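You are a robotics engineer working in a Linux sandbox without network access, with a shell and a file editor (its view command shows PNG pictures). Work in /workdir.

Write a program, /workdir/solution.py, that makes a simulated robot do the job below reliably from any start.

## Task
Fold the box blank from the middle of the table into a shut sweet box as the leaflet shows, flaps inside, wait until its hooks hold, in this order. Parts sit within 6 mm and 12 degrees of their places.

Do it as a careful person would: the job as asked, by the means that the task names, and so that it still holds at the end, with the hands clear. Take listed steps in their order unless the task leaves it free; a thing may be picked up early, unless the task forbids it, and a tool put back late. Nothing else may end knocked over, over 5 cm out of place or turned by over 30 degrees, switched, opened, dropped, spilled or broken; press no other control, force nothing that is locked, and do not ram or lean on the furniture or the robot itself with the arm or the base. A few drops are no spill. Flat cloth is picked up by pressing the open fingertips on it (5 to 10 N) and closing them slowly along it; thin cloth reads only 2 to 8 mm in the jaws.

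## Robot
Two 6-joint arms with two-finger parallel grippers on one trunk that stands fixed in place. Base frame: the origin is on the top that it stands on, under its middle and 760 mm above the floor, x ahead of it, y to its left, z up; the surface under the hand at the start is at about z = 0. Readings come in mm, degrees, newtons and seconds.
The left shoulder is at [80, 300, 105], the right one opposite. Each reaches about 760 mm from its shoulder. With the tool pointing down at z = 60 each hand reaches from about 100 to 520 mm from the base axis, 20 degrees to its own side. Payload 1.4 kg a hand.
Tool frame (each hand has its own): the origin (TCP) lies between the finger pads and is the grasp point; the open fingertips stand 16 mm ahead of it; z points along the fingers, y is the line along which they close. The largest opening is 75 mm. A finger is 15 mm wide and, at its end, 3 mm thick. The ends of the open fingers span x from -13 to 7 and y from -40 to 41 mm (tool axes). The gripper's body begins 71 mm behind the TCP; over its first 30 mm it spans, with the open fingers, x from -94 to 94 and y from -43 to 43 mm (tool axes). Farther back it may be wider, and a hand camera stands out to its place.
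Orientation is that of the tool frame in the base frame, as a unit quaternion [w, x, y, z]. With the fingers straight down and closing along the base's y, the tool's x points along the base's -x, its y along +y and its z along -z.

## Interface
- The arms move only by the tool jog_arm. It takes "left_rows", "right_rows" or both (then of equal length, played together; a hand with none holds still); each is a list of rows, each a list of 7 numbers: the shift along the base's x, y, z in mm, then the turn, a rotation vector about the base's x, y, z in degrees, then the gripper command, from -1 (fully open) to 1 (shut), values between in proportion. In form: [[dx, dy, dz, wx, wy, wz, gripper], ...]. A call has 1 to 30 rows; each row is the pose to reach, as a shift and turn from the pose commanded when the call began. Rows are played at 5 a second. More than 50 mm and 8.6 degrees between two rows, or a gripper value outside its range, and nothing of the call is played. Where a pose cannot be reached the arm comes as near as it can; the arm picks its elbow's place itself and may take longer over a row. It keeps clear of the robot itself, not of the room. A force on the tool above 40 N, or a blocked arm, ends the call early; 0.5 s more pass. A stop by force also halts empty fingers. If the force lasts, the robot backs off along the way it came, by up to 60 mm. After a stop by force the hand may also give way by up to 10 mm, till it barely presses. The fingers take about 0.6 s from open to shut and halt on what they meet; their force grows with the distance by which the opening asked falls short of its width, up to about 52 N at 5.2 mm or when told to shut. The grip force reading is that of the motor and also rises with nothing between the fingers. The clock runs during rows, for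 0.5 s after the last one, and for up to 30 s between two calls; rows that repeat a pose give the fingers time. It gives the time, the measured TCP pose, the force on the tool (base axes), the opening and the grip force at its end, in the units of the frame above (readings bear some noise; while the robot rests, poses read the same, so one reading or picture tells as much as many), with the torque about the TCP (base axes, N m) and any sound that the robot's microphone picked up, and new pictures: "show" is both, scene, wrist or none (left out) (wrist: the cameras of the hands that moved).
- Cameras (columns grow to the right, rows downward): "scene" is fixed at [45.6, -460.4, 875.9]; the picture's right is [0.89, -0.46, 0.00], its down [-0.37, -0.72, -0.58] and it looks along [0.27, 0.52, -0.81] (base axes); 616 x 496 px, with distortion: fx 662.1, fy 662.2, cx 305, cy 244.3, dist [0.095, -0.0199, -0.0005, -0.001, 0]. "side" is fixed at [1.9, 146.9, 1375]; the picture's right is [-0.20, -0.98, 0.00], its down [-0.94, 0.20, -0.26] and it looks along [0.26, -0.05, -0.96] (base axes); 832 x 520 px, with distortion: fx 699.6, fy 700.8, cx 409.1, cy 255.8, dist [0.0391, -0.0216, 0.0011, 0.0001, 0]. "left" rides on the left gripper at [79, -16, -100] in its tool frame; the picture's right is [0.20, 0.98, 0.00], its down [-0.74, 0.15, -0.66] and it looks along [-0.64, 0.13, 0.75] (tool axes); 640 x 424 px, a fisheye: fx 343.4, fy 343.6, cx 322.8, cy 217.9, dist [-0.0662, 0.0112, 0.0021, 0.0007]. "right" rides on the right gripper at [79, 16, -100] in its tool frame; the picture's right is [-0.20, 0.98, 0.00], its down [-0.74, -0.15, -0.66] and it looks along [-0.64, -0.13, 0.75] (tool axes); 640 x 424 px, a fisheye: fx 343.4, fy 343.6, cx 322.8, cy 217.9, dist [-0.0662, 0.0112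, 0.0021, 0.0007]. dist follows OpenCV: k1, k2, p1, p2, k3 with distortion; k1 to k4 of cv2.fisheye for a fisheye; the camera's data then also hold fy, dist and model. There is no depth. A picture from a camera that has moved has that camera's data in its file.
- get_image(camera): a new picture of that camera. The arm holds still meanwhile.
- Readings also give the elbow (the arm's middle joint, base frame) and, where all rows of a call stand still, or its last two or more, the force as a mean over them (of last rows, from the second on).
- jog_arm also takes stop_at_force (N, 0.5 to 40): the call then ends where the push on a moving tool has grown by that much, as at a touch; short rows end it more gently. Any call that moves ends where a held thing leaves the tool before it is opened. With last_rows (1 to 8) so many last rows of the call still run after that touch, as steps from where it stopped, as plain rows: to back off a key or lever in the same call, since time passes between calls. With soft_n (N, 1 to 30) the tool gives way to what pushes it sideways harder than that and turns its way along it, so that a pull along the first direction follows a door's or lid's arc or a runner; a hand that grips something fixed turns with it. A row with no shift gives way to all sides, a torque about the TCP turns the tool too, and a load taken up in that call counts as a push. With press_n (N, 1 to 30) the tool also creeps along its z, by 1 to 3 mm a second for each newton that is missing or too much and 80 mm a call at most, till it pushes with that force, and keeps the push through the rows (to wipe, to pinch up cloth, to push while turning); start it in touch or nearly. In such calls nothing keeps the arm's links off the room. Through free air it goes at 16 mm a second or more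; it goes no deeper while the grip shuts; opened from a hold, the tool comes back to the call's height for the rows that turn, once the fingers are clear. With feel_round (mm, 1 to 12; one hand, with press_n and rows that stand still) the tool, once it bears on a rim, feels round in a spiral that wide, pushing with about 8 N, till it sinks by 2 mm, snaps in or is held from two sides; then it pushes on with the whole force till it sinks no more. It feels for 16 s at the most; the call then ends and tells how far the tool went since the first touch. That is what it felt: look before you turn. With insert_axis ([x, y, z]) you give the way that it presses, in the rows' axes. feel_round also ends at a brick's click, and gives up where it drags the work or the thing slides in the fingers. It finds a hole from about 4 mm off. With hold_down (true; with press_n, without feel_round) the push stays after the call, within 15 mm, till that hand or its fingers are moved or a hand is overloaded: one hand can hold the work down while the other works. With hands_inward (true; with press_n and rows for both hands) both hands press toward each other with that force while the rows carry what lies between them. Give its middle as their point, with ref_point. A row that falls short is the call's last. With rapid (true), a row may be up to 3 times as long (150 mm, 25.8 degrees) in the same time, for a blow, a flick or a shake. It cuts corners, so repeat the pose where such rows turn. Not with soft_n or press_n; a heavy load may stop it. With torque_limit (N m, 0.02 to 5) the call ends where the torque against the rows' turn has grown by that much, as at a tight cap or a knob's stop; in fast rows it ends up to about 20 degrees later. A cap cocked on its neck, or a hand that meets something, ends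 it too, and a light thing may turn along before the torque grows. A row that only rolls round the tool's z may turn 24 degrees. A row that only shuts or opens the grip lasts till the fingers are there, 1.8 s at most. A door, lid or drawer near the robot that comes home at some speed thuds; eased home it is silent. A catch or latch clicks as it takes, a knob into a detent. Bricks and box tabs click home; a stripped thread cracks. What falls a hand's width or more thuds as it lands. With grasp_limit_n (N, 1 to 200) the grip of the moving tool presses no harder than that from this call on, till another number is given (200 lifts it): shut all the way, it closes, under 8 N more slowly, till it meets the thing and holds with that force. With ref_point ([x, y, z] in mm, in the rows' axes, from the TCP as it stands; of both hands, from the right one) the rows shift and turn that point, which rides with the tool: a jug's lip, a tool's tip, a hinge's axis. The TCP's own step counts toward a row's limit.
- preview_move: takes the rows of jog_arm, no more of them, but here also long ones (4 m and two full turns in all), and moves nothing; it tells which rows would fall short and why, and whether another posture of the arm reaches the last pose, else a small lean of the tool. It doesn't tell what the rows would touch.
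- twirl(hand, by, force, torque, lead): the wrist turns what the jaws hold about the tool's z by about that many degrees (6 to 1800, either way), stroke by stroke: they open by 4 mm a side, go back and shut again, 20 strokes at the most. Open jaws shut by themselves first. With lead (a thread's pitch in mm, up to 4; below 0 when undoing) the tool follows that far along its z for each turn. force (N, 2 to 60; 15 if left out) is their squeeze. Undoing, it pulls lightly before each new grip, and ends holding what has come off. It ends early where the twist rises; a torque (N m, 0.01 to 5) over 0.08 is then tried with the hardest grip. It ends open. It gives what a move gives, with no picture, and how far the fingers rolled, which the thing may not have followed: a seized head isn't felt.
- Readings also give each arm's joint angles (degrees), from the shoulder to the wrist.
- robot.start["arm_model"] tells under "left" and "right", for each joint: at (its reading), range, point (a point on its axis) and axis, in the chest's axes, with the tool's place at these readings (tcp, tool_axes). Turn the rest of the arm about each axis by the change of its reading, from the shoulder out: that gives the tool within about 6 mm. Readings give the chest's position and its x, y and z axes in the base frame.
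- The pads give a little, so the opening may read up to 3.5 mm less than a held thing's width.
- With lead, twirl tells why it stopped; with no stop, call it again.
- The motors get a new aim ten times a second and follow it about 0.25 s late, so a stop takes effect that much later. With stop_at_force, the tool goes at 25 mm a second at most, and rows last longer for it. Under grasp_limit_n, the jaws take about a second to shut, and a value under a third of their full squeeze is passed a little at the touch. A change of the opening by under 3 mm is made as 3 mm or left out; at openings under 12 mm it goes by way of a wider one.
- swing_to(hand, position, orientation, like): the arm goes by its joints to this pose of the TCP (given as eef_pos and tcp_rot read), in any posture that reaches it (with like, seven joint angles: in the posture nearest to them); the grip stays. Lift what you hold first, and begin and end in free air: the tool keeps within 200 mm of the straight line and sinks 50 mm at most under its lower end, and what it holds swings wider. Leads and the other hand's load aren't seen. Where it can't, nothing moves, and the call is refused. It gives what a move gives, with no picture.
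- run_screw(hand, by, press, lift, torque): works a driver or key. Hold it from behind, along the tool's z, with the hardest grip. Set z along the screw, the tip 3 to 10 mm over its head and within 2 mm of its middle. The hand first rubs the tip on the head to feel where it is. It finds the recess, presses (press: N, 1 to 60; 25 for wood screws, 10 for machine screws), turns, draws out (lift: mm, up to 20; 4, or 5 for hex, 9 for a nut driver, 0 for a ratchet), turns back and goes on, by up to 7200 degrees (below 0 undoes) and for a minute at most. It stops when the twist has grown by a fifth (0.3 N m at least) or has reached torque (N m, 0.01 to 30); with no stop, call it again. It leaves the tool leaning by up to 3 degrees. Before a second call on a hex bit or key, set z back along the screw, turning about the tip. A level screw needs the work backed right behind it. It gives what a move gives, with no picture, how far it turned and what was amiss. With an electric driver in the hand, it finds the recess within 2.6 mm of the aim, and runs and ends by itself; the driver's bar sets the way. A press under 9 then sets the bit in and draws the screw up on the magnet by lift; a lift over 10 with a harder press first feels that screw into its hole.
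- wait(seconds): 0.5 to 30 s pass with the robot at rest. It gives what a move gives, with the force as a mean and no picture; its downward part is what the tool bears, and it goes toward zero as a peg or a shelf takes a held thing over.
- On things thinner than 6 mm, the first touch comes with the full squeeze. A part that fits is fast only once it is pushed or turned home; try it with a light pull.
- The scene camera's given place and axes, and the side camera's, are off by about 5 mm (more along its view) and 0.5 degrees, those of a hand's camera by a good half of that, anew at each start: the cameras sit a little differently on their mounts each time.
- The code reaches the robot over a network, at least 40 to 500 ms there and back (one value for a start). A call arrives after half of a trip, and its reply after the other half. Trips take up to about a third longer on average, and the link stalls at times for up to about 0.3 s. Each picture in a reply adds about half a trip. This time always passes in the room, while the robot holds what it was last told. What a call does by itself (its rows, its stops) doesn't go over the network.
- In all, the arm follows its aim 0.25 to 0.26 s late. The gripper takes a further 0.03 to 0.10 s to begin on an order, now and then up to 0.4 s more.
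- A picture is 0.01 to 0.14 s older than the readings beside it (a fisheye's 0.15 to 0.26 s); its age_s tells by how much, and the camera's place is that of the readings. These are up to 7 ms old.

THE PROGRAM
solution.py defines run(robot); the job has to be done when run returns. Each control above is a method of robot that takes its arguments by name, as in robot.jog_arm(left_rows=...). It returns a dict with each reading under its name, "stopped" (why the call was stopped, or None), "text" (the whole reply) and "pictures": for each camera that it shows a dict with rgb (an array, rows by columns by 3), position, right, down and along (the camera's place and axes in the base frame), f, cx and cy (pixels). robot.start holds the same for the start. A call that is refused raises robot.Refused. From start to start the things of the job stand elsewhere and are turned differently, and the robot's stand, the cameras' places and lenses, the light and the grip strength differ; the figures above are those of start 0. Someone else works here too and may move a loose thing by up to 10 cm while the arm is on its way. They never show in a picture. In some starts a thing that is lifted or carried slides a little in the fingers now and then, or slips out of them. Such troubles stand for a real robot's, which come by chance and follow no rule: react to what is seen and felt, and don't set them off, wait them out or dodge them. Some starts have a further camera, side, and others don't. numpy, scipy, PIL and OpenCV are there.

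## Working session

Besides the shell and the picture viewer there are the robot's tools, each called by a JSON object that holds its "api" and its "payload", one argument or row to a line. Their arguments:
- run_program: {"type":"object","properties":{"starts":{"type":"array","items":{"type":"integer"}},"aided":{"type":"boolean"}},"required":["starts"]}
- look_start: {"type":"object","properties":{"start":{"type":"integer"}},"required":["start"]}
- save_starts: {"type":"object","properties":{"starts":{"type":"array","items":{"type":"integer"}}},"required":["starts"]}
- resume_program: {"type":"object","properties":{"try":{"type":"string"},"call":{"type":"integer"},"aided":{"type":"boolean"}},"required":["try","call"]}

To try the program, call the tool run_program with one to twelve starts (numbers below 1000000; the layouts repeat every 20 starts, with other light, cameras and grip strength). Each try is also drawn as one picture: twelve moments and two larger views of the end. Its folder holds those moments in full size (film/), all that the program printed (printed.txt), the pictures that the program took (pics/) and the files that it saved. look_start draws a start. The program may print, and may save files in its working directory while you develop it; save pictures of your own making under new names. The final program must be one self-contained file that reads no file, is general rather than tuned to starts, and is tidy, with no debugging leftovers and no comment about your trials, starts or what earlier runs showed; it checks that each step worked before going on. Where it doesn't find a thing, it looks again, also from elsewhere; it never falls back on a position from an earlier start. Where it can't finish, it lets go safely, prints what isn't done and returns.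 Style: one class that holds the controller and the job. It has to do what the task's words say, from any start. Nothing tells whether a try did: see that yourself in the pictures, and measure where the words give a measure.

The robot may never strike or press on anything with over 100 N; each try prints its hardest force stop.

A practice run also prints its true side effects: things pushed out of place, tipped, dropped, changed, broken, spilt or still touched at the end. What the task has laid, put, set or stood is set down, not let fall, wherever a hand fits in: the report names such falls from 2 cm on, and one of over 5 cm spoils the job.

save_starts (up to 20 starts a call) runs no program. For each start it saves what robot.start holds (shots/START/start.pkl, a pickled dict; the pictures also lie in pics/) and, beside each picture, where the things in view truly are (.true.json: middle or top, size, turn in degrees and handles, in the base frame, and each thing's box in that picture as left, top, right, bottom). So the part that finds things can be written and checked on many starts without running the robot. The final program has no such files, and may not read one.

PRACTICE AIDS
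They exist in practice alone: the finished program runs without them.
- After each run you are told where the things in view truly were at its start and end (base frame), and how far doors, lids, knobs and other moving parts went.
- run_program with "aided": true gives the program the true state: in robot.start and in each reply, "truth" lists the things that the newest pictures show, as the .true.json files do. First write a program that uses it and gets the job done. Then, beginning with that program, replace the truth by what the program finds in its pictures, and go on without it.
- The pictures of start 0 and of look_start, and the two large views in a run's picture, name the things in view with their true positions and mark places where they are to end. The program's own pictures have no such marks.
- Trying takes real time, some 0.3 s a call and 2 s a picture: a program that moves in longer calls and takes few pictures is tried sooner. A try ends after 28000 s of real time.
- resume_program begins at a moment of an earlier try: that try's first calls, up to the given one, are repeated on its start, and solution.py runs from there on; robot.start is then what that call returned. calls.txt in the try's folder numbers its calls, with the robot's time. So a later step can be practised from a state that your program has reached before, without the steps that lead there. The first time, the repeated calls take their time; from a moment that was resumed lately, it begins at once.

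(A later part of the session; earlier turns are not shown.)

```bash
cd /workdir; sed -n 520,860p dev/sol.py
```

```text
        """Updates the state from new views; gives the share of the edges that is seen where it should be."""
        if not self.views:
            self.prior = self.x.copy(), self.P.copy()
        self.views += views
        start = self.x
        for view in views if anywhere else []:
            _, *place = self.search(view, 70, range(-15, 16, 3))
            start = start + self.state_for(view, place) - self.x
        x, _ = self.fit(start, (20, 14, 10, 7, 5))
        self.x, self.P = self.fit(self.scan_angles(x), (7, 5, 4, 4))
        found = [((m['weight'] > 0) & (abs(m['offset']) < 2))[m['outline'] | m['inner'] & (EDGE_KIND[m['k']] != SLIT)]
                 for m in (view['edges'] for view in views) if m]
        return sum(f.sum() for f in found) / (10 + sum(map(len, found)))

    def search(self, view, span, turns):
        """Where the box's shadow on the table, as the camera casts it, best covers card: (score, yaw, x, y)."""
        C, cell, size = self.camera(view, self.x)[0], 3.0, 100
        count = size + round(span / cell)
        axis = np.arange(-count, count + 1) * cell
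        X = carry(inv(C), np.dstack([*np.meshgrid(self.x[3] + axis, self.x[4] + axis), np.zeros((len(axis),) * 2)]))
        px = project(view['cam'], X)
        seen = sample(view['free'], px, cv2.INTER_NEAREST) * (X[..., 2] > 0.3 * np.linalg.norm(X, axis=2))
        evidence = (np.clip(3 * sample(view['card'], px) - 1.3, -1, 1) * seen).astype(np.float32)
        places, best = axis[size:-size], (0.0, *self.x[2:5])
        for yaw in self.x[2] + np.array(turns):
            shadow = np.zeros((2 * size + 1,) * 2, np.uint8)
            for F, outline in zip(panel_frames(frame(rot([0, 0, yaw]), self.x[3:6]), self.x[ANGLES]), OUTLINE):
                ray = carry(F, np.c_[outline, np.zeros(len(outline))]) - C[:3, 3]
                ground = C[:2, 3] + ray[:, :2] * C[2, 3] / np.maximum(-ray[:, 2:], 10)
                cv2.fillPoly(shadow, [((ground - self.x[3:5]) / cell + size).round().astype(np.int32)], 1)
            inner, outer = cv2.erode(shadow, np.ones((11, 11))), cv2.dilate(shadow, np.ones((11, 11)))
            template = (2.0 * shadow - 0.7 * inner - outer).astype(np.float32)
            score = cv2.matchTemplate(evidence, template, cv2.TM_CCORR)
            row, column = np.unravel_index(score.argmax(), score.shape)
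            best = max(best, (score.max(), yaw, self.x[3] + places[column], self.x[4] + places[row]))
        return best

    def state_for(self, view, place):
        """The likeliest state in which this view shows the box at place (yaw, x, y)."""
        to_place = np.zeros((3, 6))
        to_place[0, 2] = np.degrees(1)
        to_place[1:] = np.array([np.r_[np.cross(self.x[3:6], e), e] for e in np.eye(3)[:2]])
        J = -to_place @ self.camera(view, self.x)[1].T
        J[:, 2:5] = np.eye(3)
        return self.x + self.P @ J.T @ np.linalg.solve(J @ self.P @ J.T + np.eye(3), np.array(place) - self.x[2:5])

    def new_views(self, cameras):
        self.call('wait', seconds=0.5)
        return [self.make_view(name, self.call('get_image', camera=name)['pictures'][name]) for name in cameras]

    def look(self, *hands, anywhere=False):
        """Measures the box with the hands' cameras; halts if it is not about where it should be."""
        before = self.x.copy(), self.P.copy(), []
        if self.absorb(self.new_views(hands), anywhere) < 0.44:
            self.x, self.P, self.views = before
            raise Halt('the box is not seen where it should be')

    def confirm(self, **least):
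        for name, angle in least.items():
            if self.angle(name) < angle:
                raise Halt(f'the crease "{name}" is seen at {self.angle(name):.0f} degrees only')

    # ------------------------------------------------------------ moving

    def call(self, tool, **arguments):
        try:
            reply = getattr(self.robot, tool)(**arguments)
        except self.robot.Refused as refusal:
            raise Halt(f'a call was refused: {refusal}') from refusal
        self.now.update(reply)
        return reply

    def aimed(self, hand):
        return self.true_chain(hand, self.aim[hand])[0]

    def play(self, steps, hold=0):
        """Plays steps, for each hand a list of (joints, opening), and stays for hold more rows."""
        steps = {hand: s + s[-1:] * (hold + max(map(len, steps.values())) - len(s)) for hand, s in steps.items()}
        for first in range(0, max(map(len, steps.values())), 30):
            rows = {}
            for hand, s in steps.items():
                A = self.chain(hand, self.aim[hand])[0] @ inv(TIP)
                poses = [(self.chain(hand, q)[0] @ inv(TIP), w) for q, w in s[first:first + 30]]
                rows[hand + '_rows'] = [np.r_[T[:3, 3] - A[:3, 3], rotvec(T[:3, :3] @ A[:3, :3].T),
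                                              np.clip(1 - 2 * w / OPEN, -1, 1)].tolist() for T, w in poses]
            reply = self.call('jog_arm', show='none', **rows)
            for hand, s in steps.items():
                self.aim[hand], self.width[hand] = s[first:first + 30][-1]
            if reply['stopped'] or 'out of reach' in reply['text']:
                self.aim.update({hand: self.joints(hand) for hand in steps})
                raise Halt(reply['stopped']) if reply['stopped'] else FellShort('an arm fell short of its way')

    def move(self, paths, speed=12, turn=6, hold=0):
        """Takes the hands through their way points (frame, opening) in straight lines, at speed mm a row."""
        paths = {hand: [(self.aimed(hand), self.width[hand])] + list(path) for hand, path in paths.items()}
        steps = {hand: [(self.aim[hand], self.width[hand])] for hand in paths}
        for k in range(1, max(map(len, paths.values()))):
            legs = {hand: (*path[min(k, len(path)) - 1], *path[min(k, len(path) - 1)]) for hand, path in paths.items()}
            count = max(int(np.ceil(max(np.linalg.norm(B[:3, 3] - A[:3, 3]) / speed, abs(b - a) / (2 * speed), 1,
                                        np.linalg.norm(rotvec(B[:3, :3] @ A[:3, :3].T)) / turn)))
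                        for A, a, B, b in legs.values())
            for (hand, (A, a, B, b)), f in itertools.product(legs.items(), np.arange(1, count + 1) / count):
                T = frame(rot(f * rotvec(B[:3, :3] @ A[:3, :3].T)) @ A[:3, :3], A[:3, 3] + f * (B[:3, 3] - A[:3, 3]))
                q = self.solve(hand, T, steps[hand][-1][0])
                if q is None:
                    raise Halt(f'the {hand} hand cannot reach {T[:3, 3].round()}')
                steps[hand].append((q, a + f * (b - a)))
        self.play({hand: s[1:] for hand, s in steps.items()}, hold)

    def room(self, hand, q):
        """How far a posture is from the joints' ends (degrees) and from the robot's body (thirds of mm)."""
        if q is None:
            return -1
        T, points, _ = self.chain(hand, q)
        low, high = self.model[hand]['range'].T
        eye, wrist = carry(T, [[89, 0, -127], [-44, 0, -140]])
        trunk = np.linalg.norm(np.vstack([points[3:], eye, wrist])[:, :2], axis=1).min() - 75
        own_arm = np.linalg.norm(eye - np.vstack([np.linspace(points[0], points[1], 3),
                                                  np.linspace(points[1], points[2], 9)]), axis=1).min() - 85
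        return min((q - low).min(), (high - q).min(), trunk / 3, own_arm / 3)

    def body(self, hand, q, width):
        """Convex parts of a hand (the first nine) and of its camera and arm, as points in the base frame."""
        T, points, _ = self.true_chain(hand, q)
        eye, wrist = carry(T, [[89, 18 * SIDE[hand], -127], [-44, 0, -135]])
        links = [*points, wrist]
        return ([carry(T, h) for h in hand_hulls(width)]
                + [np.vstack([eye + 22 * BALL, carry(T, [0, 0, -130]) + 10 * BALL])]
                + [np.vstack([a + 40 * BALL, b + 40 * BALL]) for a, b in zip(links, links[1:])])

    def risk_gauge(self, hand, width, shyness=1):
        """A function that tells how near a posture comes to the box, the other arm and the room; 0 if far."""
        shape = np.vstack([filled(hull) for hull in hand_hulls(width)])
        shape = shape[np.unique((shape / 12).round(), axis=0, return_index=True)[1]]
        box = KDTree(np.vstack(list(map(carry, panel_frames(self.box, self.x[ANGLES]), GRID))))
        other = KDTree(np.vstack(list(map(filled, self.body(OTHER[hand], self.aim[OTHER[hand]], self.width[OTHER[hand]])))))

        def risk(q):
            T, points, _ = self.true_chain(hand, q)
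            eye, wrist = carry(T, [[89, 18 * SIDE[hand], -127], [-44, 0, -135]])
            arm = np.linspace(points[2:], [*points[3:], wrist], 6).reshape(-1, 3)
            spots = np.vstack([carry(T, shape), eye, arm])
            radii = np.r_[np.full(len(shape), 3), 22, np.full(len(arm), 38)]
            gaps = [*(things.query(spots, distance_upper_bound=100)[0] for things in (other, box)),
                    spots[:, 2] + 10, np.maximum(FAR - spots[:, 0], spots[:, 2] - 260) + 12]
            gaps = np.r_[(np.array(gaps) - radii).min(1), 10 + 5 * self.room(hand, q)]
            return (np.maximum(25 - gaps, 0) ** 3).sum() / 80 + shyness * max(55 - gaps[0], 0) ** 2 / 40

        return risk

    def route(self, hand, goal, risk):
        """Joint stations up to goal: a short way through scattered postures that keeps clear of things."""
        ends, chance = [self.aim[hand], goal], np.random.default_rng(0)
        near = [self.solve(hand, raised(back_off(self.true_chain(hand, q)[0], back), up), q)
                for q, back, up in itertools.product(ends, (0, 50, 110), (0, 70))]
        posts = ends + [q for q in near if q is not None]
        for a, b in chance.integers(len(posts), size=(80, 2)):
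            between = posts[a] + chance.random() * (posts[b] - posts[a])
            posts.append(between + chance.normal([-8, -4, -12, 8, 0, 0], [12, 5, 10, 10, 10, 10]))
        posts = np.array(ends + [q for q in posts[2:] if self.room(hand, q) > 1])
        risks = np.array([risk(q) for q in posts])
        cost = abs(posts[:, None] - posts).max(2) + 10 + (risks[:, None] + risks) / 2
        tried, best = set(), (np.inf, [1, 0])
        while len(tried) < 150:
            before, way = dijkstra(cost, indices=0, return_predecessors=True)[1], [1]
            while way[-1]:
                way.append(before[way[-1]])
            legs = {(min(leg), max(leg)) for leg in zip(way, way[1:])}
            for a, b in legs - tried:
                count = 3 + int(abs(posts[a] - posts[b]).max() / 5)
                cost[[a, b], [b, a]] += sum(map(risk, np.linspace(posts[a], posts[b], count)[1:-1]))
            best = min(best, (sum(cost[leg] for leg in legs), way))
            if legs <= tried:
                break
            tried |= legs
        return list(posts[best[1][-2::-1]])

    def joint_rows(self, hand, start, end):
        """Postures from start to end that are less than a row apart."""
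        marks = [self.chain(hand, q)[0] for q in np.linspace(start, end, 25)]
        count = 24 * max(max(np.linalg.norm(B[:3, 3] - A[:3, 3]) / 36, np.linalg.norm(rotvec(B[:3, :3] @ A[:3, :3].T)) / 8)
                         for A, B in zip(marks, marks[1:]))
        return list(np.linspace(start, end, 2 + int(count))[1:])

    def travel(self, hand, T, width=OPEN):
        """Takes a hand through free air to the frame T; farther from the other arm if that is in the way."""
        goal = self.solve(hand, T)
        if goal is None:
            raise Halt(f'the {hand} hand cannot reach {T[:3, 3].round()}')
        for shyness in (1, 5, 25):
            stations = self.route(hand, goal, self.risk_gauge(hand, max(width, self.width[hand]), shyness))
            way = [q for leg in zip([self.aim[hand]] + stations, stations) for q in self.joint_rows(hand, *leg)]
            with contextlib.suppress(FellShort):
                return self.play({hand: list(zip(way, np.linspace(self.width[hand], width, len(way) + 1)[1:]))})
        raise Halt(f'the {hand} hand finds no way to {T[:3, 3].round()}')

    # ------------------------------------------------------------ places at the box

    @property
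    def level(self):
        return on_table(*self.x[2:5])

    def at(self, hand, tip, z, x):
        """A fingertip frame from box axes, in which +u is the hand's own end."""
        mirror = np.array([SIDE[hand], 1, 1])
        return self.level @ tool_frame(mirror * tip, mirror * z, mirror * x)

    def leaning(self, hand, tip, heading, lean):
        """Fingers that point down, leaning toward the lid (heading 0) or toward the other end (90)."""
        ahead, up = np.array([-sin(heading), cos(heading), 0]), np.array([0, 0, 1])
        return self.at(hand, tip, sin(lean) * ahead - cos(lean) * up, -cos(lean) * ahead - sin(lean) * up)

    def gripping(self, grip, **angles):
        """Where a grip (a panel and the fingertip frame on the flat blank) is, with creases at these angles."""
        A = [angles.get(name, self.angle(name)) for name in PANELS]
        return panel_frames(raised(self.level, CARD_Z), A)[PANEL[grip[0]]] @ grip[1]

    @staticmethod
    def flap_grip(hand, flap, u, v, lean):
        """A grip from the hand's own end on a flap there; lean turns the fingers toward the lid's edge."""
        s = SIDE[hand]
        return flap + END[hand], tool_frame([s * u, v, 0], [-s * cos(lean), sin(lean), 0], [0, -1, 0])

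    @staticmethod
    def front_grip(hand, u=35, lean=45, camera=1):
        """A grip on the front wall, with the camera toward the hand's own end (1) or the other (-1)."""
        s = SIDE[hand]
        return 'front', tool_frame([s * u, -80, 0], [-s * sin(lean), cos(lean), 0], [s * camera, 0, 0])

    @staticmethod
    def viewpoint(target, heading, lean, distance):
        """The fingertip frame at which a hand's camera looks at target."""
        R = rot([0, 0, heading])
        T = tool_frame([0, 0, 0], R @ [sin(lean), 0, -cos(lean)], R @ [-cos(lean), 0, -sin(lean)])
        return frame(p=target - carry(T, [79, 0, -116] + distance * unit([-0.55, 0, 0.83]))) @ T

    def reaches(self, hand, *poses):
        return all(self.room(hand, self.solve(hand, T)) > 3 for T in poses)

    # ------------------------------------------------------------ handling

    def take(self, grips, lift=0, width=28, up=35):
        """Pinches panels after a close look; lift raises them by some degrees, so that a finger fits below."""
        def poses():
            return {hand: self.gripping(g, **{g[0]: self.angle(g[0]) + lift}) for hand, g in grips.items()}

        for hand, T in poses().items():
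            self.travel(hand, raised(back_off(T, 45 if up else 60), up))
        self.look(*grips)
        self.move({hand: [(back_off(T, 35), width), (T, width)] for hand, T in poses().items()}, speed=14)
        self.move({hand: [(T, 0)] for hand, T in poses().items()}, hold=2)
        self.expect(2, **{name: self.angle(name) + lift for name, _ in grips.values()})

    def swing(self, grips, down=0, **to):
        """Turns creases to these angles with the pinching hands, which press the box down by so many mm."""
        start = {name: self.angle(name) for name in to}
        count = 1 + int(max(abs(to[name] - start[name]) for name in to) / 12)
        way = [{name: start[name] + f * (to[name] - start[name]) for name in to} for f in np.linspace(0, 1, count + 1)]
        self.move({hand: [(raised(self.gripping(grip, **angles), -down), 0) for angles in way[1:]]
                   for hand, grip in grips.items()}, turn=7)
        self.expect(2, **to)

    def let_go(self, *hands, back=45, up=35):
        paths = {}
        for hand in hands:
            T, width = self.aimed(hand), max(self.width[hand], 24)
            paths[hand] = [(T, width)] * 3 + [(back_off(T, back), width), (raised(back_off(T, back), up), OPEN)]
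        self.move(paths, speed=18)
        self.disturb(2, 1.5, 1, 1)

    def park(self, hand):
        self.travel(hand, tool_frame([280, -250 * SIDE[hand], 150], [0.2, 0, -1], [-1, 0, 0]))

    def withdraw(self):
        """Lets go of whatever is held, as far as the arms allow, and parks both hands."""
        for hand in HANDS:
            with contextlib.suppress(Halt):
                self.move({hand: [(self.aimed(hand), max(self.width[hand], 24))]}, hold=3)
                self.let_go(hand)
        for hand in HANDS:
            with contextlib.suppress(Halt):
                self.park(hand)
                self.call('wait', seconds=1)
                if np.linalg.norm((self.pose(hand) - self.aimed(hand))[:3, 3]) > 3:
                    self.aim[hand] = self.joints(hand)

    # ------------------------------------------------------------ finding and placing the box

    def overlook(self, hand, heading):
        """Takes a hand's camera to where it sees the whole box from about this heading."""
        middle = carry(self.level, [0, 60, 0] if self.angle('back') < 45 else [0, 0, 60]) - [0, 60 * SIDE[hand], 0]
        risk = self.risk_gauge(hand, OPEN)
        for less, lean, distance in itertools.product((0, 25, 50), (8, 20, 35), (300, 275)):
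            T = self.viewpoint(middle, SIDE[hand] * (heading - less), lean, distance)
            if self.reaches(hand, T) and risk(self.solve(hand, T)) < 8:
                return self.travel(hand, T)
        self.park(hand)

    def survey(self, anywhere=False):
        for heading in (40, 85):
            for hand in HANDS:
                self.overlook(hand, heading)
            self.look(*HANDS, anywhere=anywhere and heading == 40)

    def find(self, camera):
        """Searches one camera's picture for the box, then measures its place and creases from near."""
        untouched = self.prior is None
        if camera in HANDS:
            self.overlook(camera, 40)
        view, found = self.new_views([camera])[0], []
        span, turns = (220, range(-180, 180, 6)) if untouched else (150, range(-120, 121, 6))
        for back, lid in [(0, 0)] if untouched else [(0, 0), (90, 0), (90, 45), (90, 85)]:
            self.expect(3, back=back, lid=lid)
            found.append((*self.search(view, span, turns), back, lid))
        score, *place, back, lid = max(found)
        if score < 300:
            raise Halt(f'the {camera} camera does not show the box')
        self.disturb(0, 0)
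        for index, spread, value in zip((2, 3, 4), (5, 12, 12), place):
            self.loosen(index, spread, value)
        self.expect(20, **{name: self.angle(name) for name in list(PANELS)[1:]})
        self.expect(12 if back else 3, back=back, lid=lid)
        self.survey(anywhere=True)

    def way_home(self):
        """Motions that carry the box home, turning it before it comes near the trunk; none if it is there."""
        turn = (HOME[0] - self.x[2] + 180) % 360 - 180
        if abs(turn) < 4 and np.linalg.norm(HOME[1:] - self.x[3:5]) < 12:
            return []
        start, end = carry(self.level, [0, 68, 0]), carry(on_table(*HOME), [0, 68, 0])
        return [frame(p=(end - start) * [f ** (1 + abs(turn) / 50), f, 0]) @ turn_about(start, [0, 0, turn * f])
                for f in np.linspace(0, 1, 2 + int(max(abs(turn) / 6, np.linalg.norm(end - start) / 15)))]

    def carrying_range(self, hand, grip, way):
        """How many steps of the way a hand can carry the box by this grip and still let go, and how easily."""
        low, high = (self.gripping(grip, **{grip[0]: angle}) for angle in self.carrying_angles(grip[0]))
        rooms = list(itertools.takewhile(lambda room: room > 5, (self.room(hand, self.solve(hand, M @ high)) for M in way)))
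        stops = [i for i, M in enumerate(way[:len(rooms)])
                 if self.reaches(hand, M @ low, M @ back_off(low, 45), raised(M @ back_off(low, 45), 35))]
        return (stops[-1], min(rooms[:stops[-1] + 1])) if 0 in stops else (0, 0)
```

```bash
cd /workdir; sed -n 860,1193p dev/sol.py
```

```text
    def carrying_angles(self, wall):
        """The angles at which a wall is taken and let go, and at which it is held on the way."""
        rest = self.angle(wall)
        return (rest, rest) if rest > 75 else (rest + 9, max(rest + 9, 68))

    def carry_along(self, way):
        """Carries the box by a wall as far along the way as one hand gets with one grip."""
        styles = (45, 1), (35, 1), (25, 1), (0, 1), (0, -1), (-25, -1)
        fronts = [(hand, self.front_grip(hand, 0, *style)) for hand in HANDS for style in styles]
        ends = [(hand, self.flap_grip(hand, 'end', 116, 0, lean)) for hand in HANDS for lean in (0, 30)]
        for choices in (fronts, ends):
            (last, _), hand, grip = max(((self.carrying_range(*choice, way), *choice) for choice in choices),
                                        key=lambda choice: choice[0])
            if last:
                break
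        else:
            raise Halt('no hand reaches a wall to carry it by')
        wall, start = grip[0], self.level
        rest, (low, high) = self.angle(wall), self.carrying_angles(wall)
        self.park(OTHER[hand])
        self.take({hand: grip}, low - rest, 24)
        self.swing({hand: grip}, **{wall: high})
        T, mend = self.aimed(hand), start @ inv(self.level)
        self.move({hand: [(raised(M @ frame(rot(f * rotvec(mend[:3, :3])), f * mend[:3, 3]) @ T, 3), 0)
                          for M, f in zip(way, np.linspace(0, 1, last + 1))]}, speed=25, turn=8)
        end = way[last] @ start
        self.x[2:5] = rotvec(end[:3, :3])[2], *end[:2, 3]
        self.swing({hand: grip}, **{wall: low})
        self.let_go(hand)
        self.disturb(5, 3)
        self.expect(6, **{wall: rest})
        self.look(hand)

    def bring_home(self):
        for leg in range(4):
            way = self.way_home()
            if not way or self.angle('lid') > 20:
                return self.survey() if leg else None
            self.carry_along(way)

    # ------------------------------------------------------------ the tray

    def raise_walls(self):
        """Folds up the end walls, the front and the back, and hooks the first tab while the back is held."""
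        left = {'left': self.flap_grip('left', 'end', 116, -22, 38)}
        right = {'right': self.flap_grip('right', 'end', 116, 0, 0)}
        self.take(left | right, 11)
        self.swing(left | right, endL=91, endR=91)
        self.swing(right, endR=52)
        self.let_go('right')
        self.expect(6, endR=45)
        right = {'right': self.front_grip('right')}
        self.take(right, 8, 24)
        self.confirm(endL=80)
        self.swing(right, front=91)
        self.swing(right, front=55)
        self.let_go('right')
        self.expect(6, front=53, endR=40, fhookR=3)
        self.raise_back()
        self.hook('left', 'bhookL')
        self.let_go('right', back=35, up=20)
        self.expect(4, back=90, lid=-5)
        self.look(*HANDS)
        self.confirm(back=80)

    def raise_back(self):
        """Lifts the lid by its side flap while the left hand pins the floor and holds its end wall up."""
        def pin(u, z):
            return self.leaning('left', [u, -15, z], 0, 30) @ frame(rot([-3, 0, 0])), 62

        right = {'right': self.flap_grip('right', 'side', 107, 150, 18)}
        self.take(right, max(11, 40 - self.angle('sideR')))
        self.move({'left': [(self.aimed('left'), 12)]}, hold=1)
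        self.move({'left': [pin(62, 22), pin(61, 2)]}, speed=6)
        self.swing(right, back=45, sideR=35)
        # Halfway up, the wrist needs another hold; the flap rests in the barely open jaws meanwhile.
        right = {'right': self.flap_grip('right', 'side', 107, 150, -20)}
        self.move({'right': [(self.aimed('right'), 4)]}, hold=1)
        self.move({'right': [(self.gripping(right['right']), 4)]}, turn=7)
        self.move({'right': [(self.aimed('right'), 0)]}, hold=2)
        self.swing(right, back=96, sideR=22, lid=-12)
        # Drawn forward and down, the back wall bears on the end wall's edge and the floor on the table.
        self.move({'right': [(frame(p=self.level[:3, :3] @ [0, -7, -6]) @ self.aimed('right'), 0)]})
        self.expect(2, back=90, endL=88)
        self.expect(6, lid=-6, sideR=22, endR=38, bhookR=2, bhookL=self.angle('bhookL') - 5)
        self.move({'left': [pin(63, 20), (self.leaning('left', [75, -15, 70], 0, 45), 62)]})
        self.disturb(7, 3, 1, 1)

    def hook(self, hand, tab):
        """Pinches a hook tab and its end wall together until the ear holds in its slit."""
        v, z, lean = (29, 27, 53) if tab.startswith('b') else (-25, 30, 30)

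        def over(u, back=0):
            return self.leaning(hand, [u, v - back, z + max(2 * back - 40, 0)], 0, lean)

        def out():
            return [(over(97, 20), 70), (over(100, 42), 70)] if lean > 45 else [(back_off(over(98), 60), 70)]

        self.travel(hand, *out()[-1])
        self.look(hand)
        for _ in range(3):
            self.move({hand: out()[-2::-1] + [(over(97), 70)]}, speed=10)
            self.move({hand: [(over(89.7), 0)]}, speed=6, hold=6)
            self.move({hand: [(over(93), 60)] + out()})
            self.disturb(2, 1, 1, 1)
            self.expect(15, **{tab: 88})
            self.look(hand)
            if self.angle(tab) > 72:
                return self.expect(1, **{tab: 89, 'end' + END[hand]: 90})
        raise Halt(f'the hook "{tab}" does not take')

    def straddle(self, hand, first, second, z):
        """Open fingers from the hand's own end with their tips at two points (u, v); and their opening."""
        first, second = np.r_[first, z], np.r_[second, z]
        out = np.cross(unit(first - second), [0, 0, 1])
        T = self.at(hand, (first + second) / 2, -sin(52) * out - [0, 0, cos(52)], out)
        return T @ frame(p=[3, 0, 0]), np.linalg.norm(first - second)

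    def wipe_front_tab(self, hand):
        """One finger stands the end wall up and keeps it there while the other wipes the tab over it."""
        end, tab = 'end' + END[hand], 'fhook' + END[hand]
        if self.angle(end) < 80:
            self.move({hand: [self.straddle(hand, [137, -4], [152, -68], 21)]})
            self.move({hand: [self.straddle(hand, [91 + 49 * cos(a), -4], [106 + 49 * cos(a), -68], 49 * sin(a) - 14)
                              for a in (45, 60, 75, 90)]}, speed=6)
        else:
            self.move({hand: [self.straddle(hand, [u, -4], [u + 14, -68], 35) for u in (120, 93)]})
        self.move({hand: [self.straddle(hand, [90, -6], second, 34)
                          for second in ([102, -55], [99, -45], [95, -36], [91, -30], [87, -27])]}, speed=4, hold=2)
        self.move({hand: [self.straddle(hand, [100, -6], [100, -27], 34),
                          self.straddle(hand, [140, -6], [150, -45], 60)]}, speed=10)
        self.disturb(2, 1, 1, 1)
        self.expect(3, **{end: 88})
        self.expect(15, **{tab: 58})

    def wipe_back_tab(self, hand):
        tab = 'bhook' + END[hand]

        def finger(angle, off=0, z=14):
            tip = [90.3 + 25 * cos(angle) + off * sin(angle), 61 - 25 * sin(angle) + off * cos(angle), z]
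            return self.at(hand, tip, [-cos(30), 0, -sin(30)], [0, -1, 0])

        self.travel(hand, raised(back_off(finger(self.angle(tab), 10), 45), 20), 0)
        self.look(hand)
        rest = self.angle(tab)
        self.move({hand: [(back_off(finger(rest, 10), back), 0) for back in (18, 0)]})
        self.move({hand: [(finger(a), 0) for a in np.linspace(rest, 90, 6)] + [(finger(90, -2, 17), 0)]}, speed=5, hold=2)
        self.move({hand: [(finger(90, 10), 0), (raised(back_off(finger(90, 10), 40), 20), 0)]}, speed=10)
        self.disturb(2, 1, 1, 1)
        self.expect(15, **{tab: 58})

    def hook_end(self, hand, *tabs):
        """Hooks tabs at one end while the other hand holds the front wall upright."""
        holder = {OTHER[hand]: self.front_grip(OTHER[hand])}
        self.travel(hand, *self.straddle(hand, [145, -4], [160, -68], 70))
        self.take(holder, 8 if self.angle('front') < 75 else 0, 24)
        self.swing(holder, front=90.5)
        self.disturb(2, 1, 1, 1)
        self.expect(8, **{tabs[0]: self.angle(tabs[0])})
        self.look(hand)
        self.confirm(front=80)
        for tab in tabs:
            if self.angle(tab) < 40:
                (self.wipe_front_tab if tab.startswith('f') else self.wipe_back_tab)(hand)
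            self.hook(hand, tab)
        self.let_go(OTHER[hand])

    def hook_left_end(self):
        self.hook_end('left', 'fhookL')

    def hook_right_end(self):
        self.hook_end('right', 'fhookR', 'bhookR')

    # ------------------------------------------------------------ the lid

    def fold_corner_tabs(self):
        grips = {hand: ('corner' + END[hand], tool_frame([s * 111, 225, 0], [-s * sin(12), -cos(12), 0], [s, 0, 0]))
                 for hand, s in SIDE.items()}
        self.take(grips, width=30, up=0)
        self.swing(grips, cornerL=115, cornerR=40)
        self.swing(grips, cornerL=60, cornerR=115)
        self.swing(grips, cornerR=60)
        self.let_go(*HANDS, up=10)
        self.expect(3, lid=self.angle('lid'), tuck=self.angle('tuck'))
        self.expect(12, cornerL=55, cornerR=55)
        self.look(*HANDS)
        self.confirm(cornerL=48, cornerR=48)

    def fold_tuck_flap(self):
        grip = 'tuck', tool_frame([42, 224, 0], [-sin(55), -cos(55), 0], [cos(55), -sin(55), 0])
        self.travel('left', self.viewpoint(carry(self.level, [-20, 40, 120]), -70, 50, 290))
        self.take({'right': grip}, width=26, up=0)
        farthest = max((a for a in range(88, 105, 2) if self.reaches('right', raised(self.gripping(grip, tuck=a), -5))),
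                       default=88)
        self.swing({'right': grip}, down=5, tuck=farthest)
        self.swing({'right': grip}, down=1, tuck=56)
        self.let_go('right', up=10)
        self.expect(4, lid=self.angle('lid'))
        self.expect(8, tuck=46, sideL=22, sideR=22, cornerL=58, cornerR=58)
        self.look(*HANDS)
        self.confirm(tuck=37)

    def fold_side_flaps(self):
        """Squeezes both side flaps in and draws the lid forward by them, till the end walls keep them in."""
        def finger(hand, u, along, depth, heading, lid, down=0):
            T = self.leaning(hand, on_lid(u, along, depth, lid) - [0, 0, down], heading, 60 + max(lid, 0) / 7)
            return T @ frame(p=[0, -14 * SIDE[hand], 0]), 28

        def on_flap(hand, angle=None, out=0):
            a = self.angle('side' + END[hand]) if angle is None else angle
            return finger(hand, 90 + 37 * cos(a) + out, 72 - a / 20, 37 * sin(a) - 17, 12, self.angle('lid'))

        for hand in HANDS:
            self.travel(hand, *on_flap(hand, out=30))
        self.look(*HANDS)
        lid = self.angle('lid')
        self.move({hand: [on_flap(hand, out=8)] for hand in HANDS})
        self.move({hand: [on_flap(hand, a) for a in np.linspace(self.angle('side' + END[hand]), 85, 5)]
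                   + [finger(hand, 86, 67, 20, 22, lid)] for hand in HANDS}, speed=4, hold=1)
        self.expect(3, sideL=90, sideR=90, cornerL=90, cornerR=90)
        self.move({hand: [finger(hand, 86, 67, 20, 28, a, min(3, (a - lid) / 4)) for a in np.linspace(lid, 56, 7)[1:]]
                   for hand in HANDS}, speed=5)
        self.move({hand: [finger(hand, 98, 67, 20, 28, 56, 3), finger(hand, 135, 80, 20, 40, 40)]
                   for hand in HANDS}, speed=8)
        self.disturb(3, 2)
        self.expect(10, tuck=45, sideL=88, sideR=88)
        self.expect(15, lid=38)
        self.look(*HANDS)
        self.confirm(lid=20, sideL=78, sideR=78)

    def pusher(self, radius, angle, lean=52):
        """The shut right hand with its tip so far from the lid's hinge, where the lid would be at this angle."""
        return self.leaning('right', on_lid(0, radius, 0, angle), 55, lean), 0

    def measure_lid(self, **expected):
        self.disturb(4, 2)
        self.expect(1, sideL=88, sideR=88)
        self.expect(20, **expected)
        self.travel('right', *self.pusher(165, 63, 45))
        self.overlook('left', 85)
        self.look(*HANDS)

    def lower_lid(self):
        """Strokes the lid forward by its upper edge, and toward its hinge, so that the box does not tip."""
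        start = min(self.angle('lid'), 58) - 14
        self.travel('right', *self.pusher(140, start))
        self.move({'right': [self.pusher(*point) for point in np.linspace([103, start], [94, 55], 6)]}, speed=6)
        self.move({'right': [self.pusher(97, 46), self.pusher(140, 46)]})
        self.measure_lid(lid=60, tuck=self.angle('tuck'))
        self.confirm(lid=52)

    def tuck_in(self):
        """Pushes the tuck flap in behind the front wall, while the left hand keeps the box from sliding."""
        def backstop(v, z):
            return self.leaning('left', [25, v, z], 96, 15), 0

        pusher, angle = self.pusher, self.angle('lid') + self.angle('tuck') / 9
        self.travel('left', *backstop(92, 70))
        self.move({'left': [backstop(88, 8), backstop(72, 8)]})
        self.travel('right', *pusher(145, angle - 3))
        self.move({'right': [pusher(122, angle)]}, speed=6)
        self.move({'right': [pusher(radius, angle + 2) for radius in (114, 106, 96)],
                   'left': [backstop(v, 8) for v in (66, 63, 58)]}, speed=4, hold=1)
        self.move({'right': [pusher(96, a) for a in np.linspace(angle + 2, 87, 3)[1:]]}, speed=4, hold=1)
        self.move({'right': [pusher(116, 87), pusher(130, 82)], 'left': [backstop(70, 8), backstop(85, 12)]}, speed=8)
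        self.move({'left': [backstop(92, 70)]})
        self.measure_lid(lid=78, tuck=85)
        self.confirm(lid=73, tuck=80)

    def sticks_out(self, flap):
        """Whether the last views show card where this flap would stand if it lay outside the box."""
        angles, seen = np.where(np.arange(len(PANELS)) == PANEL[flap], 45, self.x[ANGLES]), []
        for view in self.views:
            X = carry(panel_frames(view['panels'][0], angles)[PANEL[flap]], GRID[PANEL[flap]])
            px = project(view['cam'], X)[:, None]
            clear = np.isinf(first_hit(view['panels'], X)) & (sample(view['free'], px, cv2.INTER_NEAREST)[:, 0] > 0)
            seen += list(sample(view['card'], px)[clear, 0] > 0.5)
        return sum(seen) > 0.6 * len(seen) + 10

    def shut_lid(self):
        """Presses the lid home, waits with the hands off and sees that everything holds."""
        self.travel('right', *self.pusher(110, 61, 45))
        self.move({'right': [self.pusher(100, 74, 45), self.pusher(96, 91, 45)]}, speed=6, hold=3)
        self.move({'right': [self.pusher(98, 79, 45), self.pusher(133, 59, 45)]})
        self.park('right')
        self.disturb(4, 2)
        self.expect(10, lid=88)
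        self.expect(1, tuck=87, sideL=88, sideR=88)
        self.expect(5, front=89, endL=90, endR=90)
        self.call('wait', seconds=5)
        self.survey()
        self.confirm(lid=86, front=80, endL=80, endR=80)
        if any(map(self.sticks_out, ('tuck', 'sideL', 'sideR'))):
            raise Halt('a flap lies outside the box')
        for hand in HANDS:
            self.park(hand)
        self.call('wait', seconds=3)

    # ------------------------------------------------------------ the job

    def run(self):
        """Does the steps in their order. Each comes with the least angles that it leaves behind."""
        steps = [(self.raise_walls, 'raise the walls', dict(back=75, endL=75, bhookL=72)),
                 (self.hook_left_end, 'hook the left end', dict(front=75, fhookL=72)),
                 (self.hook_right_end, 'hook the right end', dict(endR=75, fhookR=72, bhookR=72)),
                 (self.fold_corner_tabs, 'fold the corner tabs', {}),
                 (self.fold_tuck_flap, 'fold the tuck flap', {}),
                 (self.fold_side_flaps, 'fold the side flaps', dict(lid=20, sideL=75, sideR=75)),
                 (self.lower_lid, 'lower the lid', dict(lid=52)),
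                 (self.tuck_in, 'tuck the lid in', dict(lid=73, tuck=80)),
                 (self.shut_lid, 'shut the lid', {})]
        for camera in ('scene', 'scene', 'right', 'scene', 'left', 'scene', 'right', 'scene', 'left', 'scene'):
            try:
                self.find(camera)
                self.done = next((i for i, (_, _, least) in enumerate(steps[:self.done])
                                  if any(self.angle(name) < a for name, a in least.items())), self.done)
                self.expect(1, **{name: 90 for _, _, least in steps[:min(self.done, 3)] for name in least})
                self.bring_home()
                for step, _, _ in steps[self.done:]:
                    step()
                    self.done += 1
                break
            except Halt as trouble:
                print(f'Could not {steps[self.done][1]}: {trouble}.')
                self.withdraw()
        if self.done < len(steps):
            print('Not done:', ', '.join(name for _, name, _ in steps[self.done:]) + '.')
        else:
            print('The box is folded and shut.')


def run(robot):
    BoxFolder(robot).run()
```

```bash
cd /workdir; cat tmp/b1.py; echo ------; cat tmp/b2.py; echo ------; cat dev/data.py; echo ------; cat dev/full.py; echo -----; cat dev/harness.py; echo -----; cat dev/replay.py; echo ----; cat tmp/w.sh; cat tmp/cmp.py
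```

```text
import sys; sys.path.insert(0,'dev')
from harness import *
RIMS=[np.vstack([np.linspace([*a,0],[*b,0],2+int(np.linalg.norm(b-a)/25))[:-1] for a,b in zip(P,np.roll(P,-1,0))]) for P in OUTLINE]
def sil(view,T):
    mask=np.zeros(view['card'].shape,np.uint8)
    for F,rim in zip(T,RIMS): cv2.fillPoly(mask,[project(view['cam'],carry(F,rim)).round().astype(np.int32)],1)
    return mask
def loaddump(f,cls=BoxFolder):
    d=pickle.load(open(f,'rb')); j=cls(DryRobot()); j.model=d['model']; j.x=d['x'].copy(); j.P=d['P'].copy(); j.prior=1
    A=np.array([0]+[d['tr'][n] for n in list(PANELS)[1:]],float)
    if d['done']>=3: A[PANEL['fhookR']]=89
    if abs(A[PANEL['fhookR']]-20)<.01: A[PANEL['fhookR']]=j.angle('fhookR')
    views=[]
    for n,cam,now in d['views']: j.now=now; views.append(j.make_view(n,cam))
    return j,views,A,d
if __name__=='__main__':
    out=[]
    for f in sorted(glob.glob('runs/043_*/dump_*.pkl')):
        j,views,A,d=loaddump(f)
        j.expect(1,**dict(zip(list(PANELS)[1:],A[1:]))); j.disturb(4,2)
        q=j.absorb(views[1:])
        prof={}
        t=time.time()
        for i,n in enumerate(PANELS):
            if not i or A[i]>85 and n in 'front back endR endL fhookR fhookL bhookR bhookL' and d['done']>3: continue
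            tr=np.arange(-24,115,3.)+A[i]%3; rows=[]
            for a in tr:
                B=j.x[ANGLES].copy(); B[i]=a; r=[]
                for v in views[1:]:
                    T=panel_frames(v['panels'][0],B); m=j.edge_scores(v,T,2); S=sil(v,T)>0
                    e=((np.clip(m['score'].max(1),0,2)-.8)*np.minimum(m['scale'],1)*np.where(m['outline'],1,.5*m['inner']))
                    ev=(np.clip(3*v['card']-1.3,-1,1)*v['free'])[S]
                    k=EDGE_PANEL[m['k']]
                    r.append([e[k==i].sum(),e[CARRIED_BY[k,i]].sum(),e.sum(),np.maximum(ev,0).sum(),np.minimum(ev,0).sum()])
                rows.append(r)
            prof[n]=(tr,A[i],np.array(rows))
        print(f[5:],f'{q:.2f}',f'{time.time()-t:.0f}s',flush=True); out.append((f,prof))
    pickle.dump(out,open('tmp/b1.pkl','wb'))
------
import pickle,numpy as np,itertools,collections
D=pickle.load(open('tmp/b1.pkl','rb'))
def ev(w,sets,show=False):
    bad=collections.Counter(); n=0; L=[]
    for f,prof in D:
        for name,(tr,a,R) in prof.items():
            for s in sets:
                m=(R[:,s]@np.array(w)).sum(1); e=tr[m.argmax()]-a; n+=1
                if abs(e)>8: bad[name[:-1] if name[-1] in 'LR' else name]+=1; L.append((f[14:17],f[23:-4],name,s,round(a),round(a+e),round(m.max()-m[abs(tr-a)<3.1].max(),1)))
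    if show:
        for l in L: print('    ',l)
    return sum(bad.values()),n,dict(bad)
for w in [(1,0,0,0,0),(0,1,0,0,0),(0,0,1,0,0),(0,0,0,.01,.01)]+[(0,e,1-e,p,n) for e in (0,1) for p,n in ((.003,.01),(.01,.01),(.01,.03),(.03,.03),(.03,.1))]:
    print(w,ev(w,[[0,1,2,3]]),ev(w,[[0,1],[2,3]])[:2])
ev((0,0,1,.01,.03),[[0,1,2,3]],True)
------
import sys; sys.path.insert(0,'/workdir/dev')
from harness import *
STEPS='raise_walls hook_left_end hook_right_end fold_corner_tabs fold_tuck_flap fold_side_flaps lower_lid tuck_in'.split()
class Dev(Harness,BoxFolder):
    once=True
    def script(s): s.run()
    def dump(s,tag):
        out=[]
        def grab(names):
            s.call('wait',seconds=.5)
            for n in names:
                cam=s.call('get_image',camera=n)['pictures'][n]
                out.append((n,cam,{k:v for k,v in s.now.items() if k!='pictures'}))
        for h in HANDS: s.park(h)
        grab(['scene'])
        for heading in (40,85):
            for h in HANDS: s.overlook(h,heading)
            grab(HANDS)
        pickle.dump(dict(views=out,x=s.x,P=s.P,tr=s.tr,tb=s.tb,done=s.done+1,model=s.model),open(f'dump_{tag}.pkl','wb'))
def wrap(n):
    def f(s):
        getattr(BoxFolder,n)(s)
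        if n!='raise_walls' or 1: s.dump(n)
    return f
for n in STEPS: setattr(Dev,n,wrap(n))
def run(robot): start(Dev,robot)
------
import sys; sys.path.insert(0,'/workdir/dev')
from harness import *
class Dev(Harness,BoxFolder):
    def script(s): s.run()
def run(robot): start(Dev,robot)
-----
import os,sys,time,copy
from viz import *
from scipy.spatial import ConvexHull
def cyl(a,b,r,n=10):
    a,b=np.array(a,float),np.array(b,float); d=unit(b-a); e=unit(np.cross(d,[.3,.5,.8])); f=np.cross(d,e)
    ring=[r*(e*cos(t)+f*sin(t)) for t in np.arange(n)*360/n]; return np.vstack([a+ring,b+ring])
def parts(j,hand,q,w):
    T,P,A=j.true_chain(hand,q); out=[('f' if i<6 else 'rack',carry(T,h)) for i,h in enumerate(hand_hulls(w))]
    y=-18 if hand=='left' else 18
    out.append(('motor',carry(T,cyl([-44,0,-116],[-44,0,-200],32))))
    out.append(('cam',carry(T,np.array([89,y,-127])+19*BALL)))
    out.append(('stalk',carry(T,cyl([-12,0,-135],[89,y,-127],8,6))))
    out.append(('w5',cyl(P[4]+A[4]*15,P[4]-A[4]*70,34)))
    out.append(('w4',np.vstack([cyl(P[3]-A[3]*38,P[3]+A[3]*38,34),cyl(P[4]+A[4]*15,P[4]-A[4]*40,30)])))
    out.append(('fore',cyl(P[2],P[3],38))); out.append(('upper',cyl(P[1],P[2],36)))
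    return out
def surf(H):
    f=np.linspace(0,1,6)[:,None,None]; s=ConvexHull(H).simplices; e=np.vstack([s[:,:2],s[:,1:],s[:,::2]])
    return (f*H[e[:,0]]+(1-f)*H[e[:,1]]).reshape(-1,3)
def sdist(H,X):
    eq=ConvexHull(H).equations; return (X@eq[:,:3].T+eq[:,3]).max(1).min()
def panel_pts():
    out=[]
    for i,P in enumerate(OUTLINE):
        g=np.mgrid[P[:,0].min():P[:,0].max():5,P[:,1].min():P[:,1].max():5].reshape(2,-1).T
        g=g[[cv2.pointPolygonTest(P.astype(np.float32),tuple(map(float,x)),False)>=0 for x in g]]
        out.append(np.vstack([np.c_[g,np.zeros(len(g))],EDGE_PLACE[EDGE_PANEL==i]]))
    return out
PP=panel_pts()
POLE=cyl([0,0,0],[0,0,900],27); FOOT=cyl([0,0,0],[0,0,100],52)
PILE=np.array([[x,y,z] for x,y in ((420,218),(295,265),(215,345),(200,520),(540,520),(540,340)) for z in (-10,45)],float)
def clear(j,cfg,box=True,lim=12):
    """cfg {hand:(q,w)} -> {pair: distance} under lim"""
    out={}; H={h:parts(j,h,*cfg[h]) for h in HANDS}
    def put(k,d):
        if d<lim: out[k]=min(out.get(k,1e9),d)
    near=lambda a,b:np.maximum(a.min(0)-b.max(0),b.min(0)-a.max(0)).max()<lim
    F=panel_frames(j.box,j.x[ANGLES]); X=[carry(f,p) for f,p in zip(F,PP)]
    for h in HANDS:
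        for n,a in H[h]:
            if n!='upper': put(f'{h[0]}.{n}/table',a[:,2].min())
            low=a[a[:,2]<260]
            if len(low): put(f'{h[0]}.{n}/FAR',520-low[:,0].max())
            if near(a,PILE): put(f'{h[0]}.{n}/PILE',sdist(PILE,surf(a)))
            for o in (POLE,FOOT):
                if near(a,o): put(f'{h[0]}.{n}/pole',sdist(o,surf(a)))
            if n in('f','rack','cam','motor'):
                for nm,o in (('base',cyl([60,300*(1 if h=='left' else -1),0],[60,300*(1 if h=='left' else -1),140],48)),H[h][-1]):
                    if near(a,o): put(f'{h[0]}.{n}/{nm}',sdist(o,surf(a)))
            if box:
                for name,x in zip(PANELS,X):
                    if near(a,x): put(f'{h[0]}.{n}/{name}',sdist(a,x))
    for n,a in H['left']:
        for m,b in H['right']:
            if near(a,b): put(f'l.{n}/r.{m}',min(sdist(a,surf(b)),sdist(b,surf(a))))
    return out
def sketch(j,cfg=None,eye=(-1,-.5,.7),size=480,sc=1.1,text='',at=None):
    cfg=cfg or {h:(j.aim[h],j.width[h]) for h in HANDS}
    d=-unit(eye); r=unit(np.cross(d,[0,0,1])); dn=np.cross(d,r); R=np.array([r,dn,d]); c=carry(j.box,[0,0,80] if at is None else at)
    tris=[]
    for F,P,n in zip(panel_frames(j.box,j.x[ANGLES]),OUTLINE,PANELS):
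        X=carry(F,np.c_[P,np.zeros(len(P))]); tris.append((X,(120,170,210) if n[:-1] not in('fhook','bhook','corner') else (90,140,230),True))
    for h in HANDS:
        for n,a in parts(j,h,*cfg[h]):
            hull=ConvexHull(a)
            for s,e in zip(hull.simplices,hull.equations):
                if e[:3]@d<0: tris.append((a[s],(200,120,90) if h=='left' else (110,180,110),False))
    im=np.full((size,size,3),245,np.uint8); Z=np.full((size,size),1e9); yy,xx=np.mgrid[:size,:size]
    for X,col,edge in tris:
        Y=(X-c)@R.T*sc; p=Y[:,:2]+size/2; n=np.linalg.svd(Y-Y.mean(0))[2][2]
        if abs(n[2])<.02: continue
        m=np.zeros((size,size),np.uint8); cv2.fillPoly(m,[p.round().astype(np.int32)],1)
        if edge: cv2.polylines(m,[p.round().astype(np.int32)],True,2)
        z=Y[0,2]-((xx-p[0,0])*n[0]+(yy-p[0,1])*n[1])/n[2]; k=(m>0)&(z<Z); Z[k]=z[k]
        im[k]=np.array(col)*(.55+.45*abs(n@unit([.3,.5,.8]))); im[k&(m==2)]=30
    cv2.putText(im,text,(4,16),0,.5,(0,0,200),1); return im
def truth_state(r):
    T=[t for t in r.get('truth',[]) if -290<t['centre'][1]<270 and t['centre'][0]<515]
    b=[t for t in T if t['name']=='box blank']; out={TRUE[t['name']]:t['now'] for t in T if t['name'] in TRUE}
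    return (b[0] if b else None),out
class DryRobot:
    Refused=RuntimeError
    def __init__(s): s.start=Fake(0).start
def who():
    f=sys._getframe(2); out=[]
    while f and len(out)<2:
        n=f.f_code.co_name
        if n not in('move','play','look','script','run','start','<module>'): out.append(f'{n}:{f.f_lineno}')
        f=f.f_back
    return '/'.join(out[::-1])
class Harness:
    dry=False; n=0; frames=None; loud=False; boxcheck=True
    def say(s,*a):
        t=' '.join(str(x) for x in a)
        if s.dry or s.loud and t.startswith('=='): print(t)
        if not s.dry: open('full.txt','a').write(t+'\n')
    def save(s):
        if not s.dry:
            os.makedirs('st',exist_ok=True)
            pickle.dump({k:v for k,v in s.__dict__.items() if k not in('robot','views','now','loud')}|{'now':{k:v for k,v in s.now.items() if k!='pictures'},'views':[]},open(f'st/{s.n}.pkl','wb'))
    def resume(s,run,n):
        s.__dict__.update(pickle.load(open(f'/workdir/runs/{run}/st/{n}.pkl','rb'))); s.views=[]
        s.x,s.P=s.x[:STATE].copy(),s.P[:STATE,:STATE].copy()
    def call(s,tool,**a):
        if s.dry: return
        s.save()
        r=super().call(tool,**a); s.n+=1
        if 'truth' in r:
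            b,t=truth_state(r); s.tr=getattr(s,'tr',{})|t; s.fresh=t
            if b: s.tb=b
        if tool=='get_image': return r
        for l in r['text'].split('\n'):
            if l and not (l.startswith(('t:','left_','right_','chest')) or 'joints allow' in l): s.say('    >',l[:250])
        return r
    def changes(s):
        b=getattr(s,'tb',None); old=s.__dict__.setdefault('told',{}); new={k:v for k,v in getattr(s,'fresh',{}).items() if abs(v-old.get(k,999))>=2}; old.update(new)
        return ('%d %d %d y%d t%d '%(*b['centre'],round((b['yaw']+270)%360-180),b['tilt']) if b else '')+' '.join(f'{k}={v:.0f}' for k,v in new.items())
    def play(s,steps,hold=0):
        if s.dry:
            N=max(map(len,steps.values())); worst={}
            for i in sorted({*range(0,N,2),N-1}):
                cfg={h:steps[h][min(i,len(steps[h])-1)] if h in steps else (s.aim[h],s.width[h]) for h in HANDS}
                for k,d in clear(s,cfg,box=s.boxcheck).items(): worst[k]=min(worst.get(k,99),d)
            for h in steps: s.aim[h],s.width[h]=steps[h][-1]
            mg=min(np.minimum(q-s.model[h]['range'][:,0],s.model[h]['range'][:,1]-q).min() for h in steps for q,_ in steps[h])
            s.time=getattr(s,'time',0)+(N+hold)*.2+.8
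            print(f'{len(s.frames)} {who()} {"".join(h[0] for h in steps)} rows {N} margin {mg:.0f}',' '.join(f'{k}={d:.0f}' for k,d in sorted(worst.items(),key=lambda x:x[1])[:7]))
            s.snap(who()); return
        try: super().play(steps,hold)
        finally:
            s.say(f"== #{s.n} t={s.now['t']:.0f} {who()}",s.changes()); t='     '
            for h in steps:
                E=inv(s.box)@s.pose(h); A=inv(s.box)@s.aimed(h)
                t+=f" | {h[0]} at {E[:3,3]} err {E[:3,3]-A[:3,3]} {rotvec(E[:3,:3]@A[:3,:3].T)} F {np.array(s.now[h+'_force'])@s.box[:3,:3]} w {s.now[h+'_width']}"
            s.say(t)
    def look(s,*c,**k):
        if s.dry: s.time=getattr(s,'time',0)+1.5; return
        super().look(*c,**k)
    def absorb(s,views,anywhere=False):
        t=time.time(); q=super().absorb(views,anywhere); os.makedirs('ov',exist_ok=True)
        for v in views: cv2.imwrite(f"ov/{s.n:03d}_{v['name']}.jpg",overlay(v,1,f'{q:.2f}'))
        sd=np.sqrt(np.diag(s.P))[ANGLES]; fresh=getattr(s,'fresh',{})
        s.say(f'#{s.n} look {tuple(v["name"] for v in views)} share {q:.2f} pose',s.x[POSE],'true',getattr(s,'tb',{}).get('centre'),' '.join(f"{n}={s.angle(n):.0f}"+(f"({s.tr[n]:.0f})" if n in fresh else '')+('?' if sd[i]>3 else '') for i,n in enumerate(PANELS) if i),f'{time.time()-t:.1f}s')
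        off=' '.join(f'{n}={s.angle(n):.0f}({s.tr[n]:.0f})' for n in fresh if abs(s.angle(n)-s.tr[n])>5 and n!='fhookR')
        s.say(f'== #{s.n}   seen {q:.2f} {who()}',off)
        return q
    def sticks_out(s,f):
        if s.dry: return False
        return super().sticks_out(f)
    def withdraw(s):
        e=sys.exc_info()[1]; s.say(f'== #{s.n} HALT step {s.done}: {e}')
        if s.dry or s.once: raise SystemExit
        super().withdraw()
    once=False
    def snap(s,text=''):
        if s.dry: s.frames.append((text,copy.deepcopy({k:getattr(s,k) for k in('x','aim','width')})))
    def shot(s,*cams):
        if s.dry: return
        os.makedirs('ov',exist_ok=True)
        for c in cams: cv2.imwrite(f'ov/{s.n+1:03d}_{c}.jpg',s.call('get_image',camera=c)['pictures'][c]['rgb'][...,::-1])
    def pose(s,h): return s.aimed(h) if s.dry else super().pose(h)
    def find(s,camera):
        if not s.dry: return super().find(camera)
        if s.prior is None: s.x[2:5]=eval(os.environ.get('AT','-90,270,-15')); s.x[ANGLES]=A0; s.prior=1
        s.survey()

def start(cls,robot):
    if 'arm_model' not in robot.start:
        j=cls(DryRobot()); j.robot=robot
    else: j=cls(robot)
    try: j.script()
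    except Halt as e: j.say('== HALT',e); print('HALT',e)
    except SystemExit: pass
    j.say('== END',' '.join(f'{k}={v:.0f}' for k,v in getattr(j,'tr',{}).items()))
    j.save()
-----
"""offline replay of the looks of a run"""
import re,os
from harness import *
def looks(run):
    """yields (n, cams, picture dicts, state before, state after, log line)"""
    d=f'/workdir/runs/{run}'; pics=[f for f in sorted(glob.glob(d+'/pics/*.png')) if not os.path.basename(f).startswith('000') and re.search('left|right',f)]
    for l in open(d+'/full.txt'):
        m=re.match(r'#(\d+) look \((.*?)\) share',l)
        if not m: continue
        n=int(m.group(1)); cams=re.findall(r'\w+',m.group(2)); fs,pics=pics[:len(cams)],pics[len(cams):]
        assert all(c in f for c,f in zip(cams,fs)),(cams,fs)
        yield n,cams,fs,f'{d}/st/{n-1}.pkl',f'{d}/st/{n}.pkl',l
def revive(cls,f):
    j=cls.__new__(cls); j.__dict__.update(pickle.load(open(f,'rb'))); j.views=[]; return j
----
#!/bin/bash
# usage: w.sh 'script body'
cat > /workdir/solution.py <<X
import sys; sys.path.insert(0,'/workdir/dev')
from harness import *
class Dev(Harness,BoxFolder):
    once=${2:-True}
    def script(s): $1
def run(robot): start(Dev,robot)
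X
"""compact per-run digest: only notable lines"""
import sys,re,glob
pat=sys.argv[1]; key=sys.argv[2] if len(sys.argv)>2 else None
for d in sorted(glob.glob(f'/workdir/runs/{pat}')):
    L=[l.rstrip() for l in open(d+'/full.txt')]
    print('---',d.split('/')[-1])
    if key:
        for l in L:
            if l.startswith('==') and re.search(key,l): print(re.sub(r'_run_code:88/|:\d+/travel:\d+','',l[3:150]))
    else:
        seen=[(float(l.split()[3]),l.split()[1]) for l in L if l.startswith('==') and ' seen ' in l and 'HALT' not in l]
        print(' min seen',sorted(seen)[:3])
        for l in L:
            if 'HALT' in l or 'END' in l or l.startswith('    >') : print(' ',l[:200])
```

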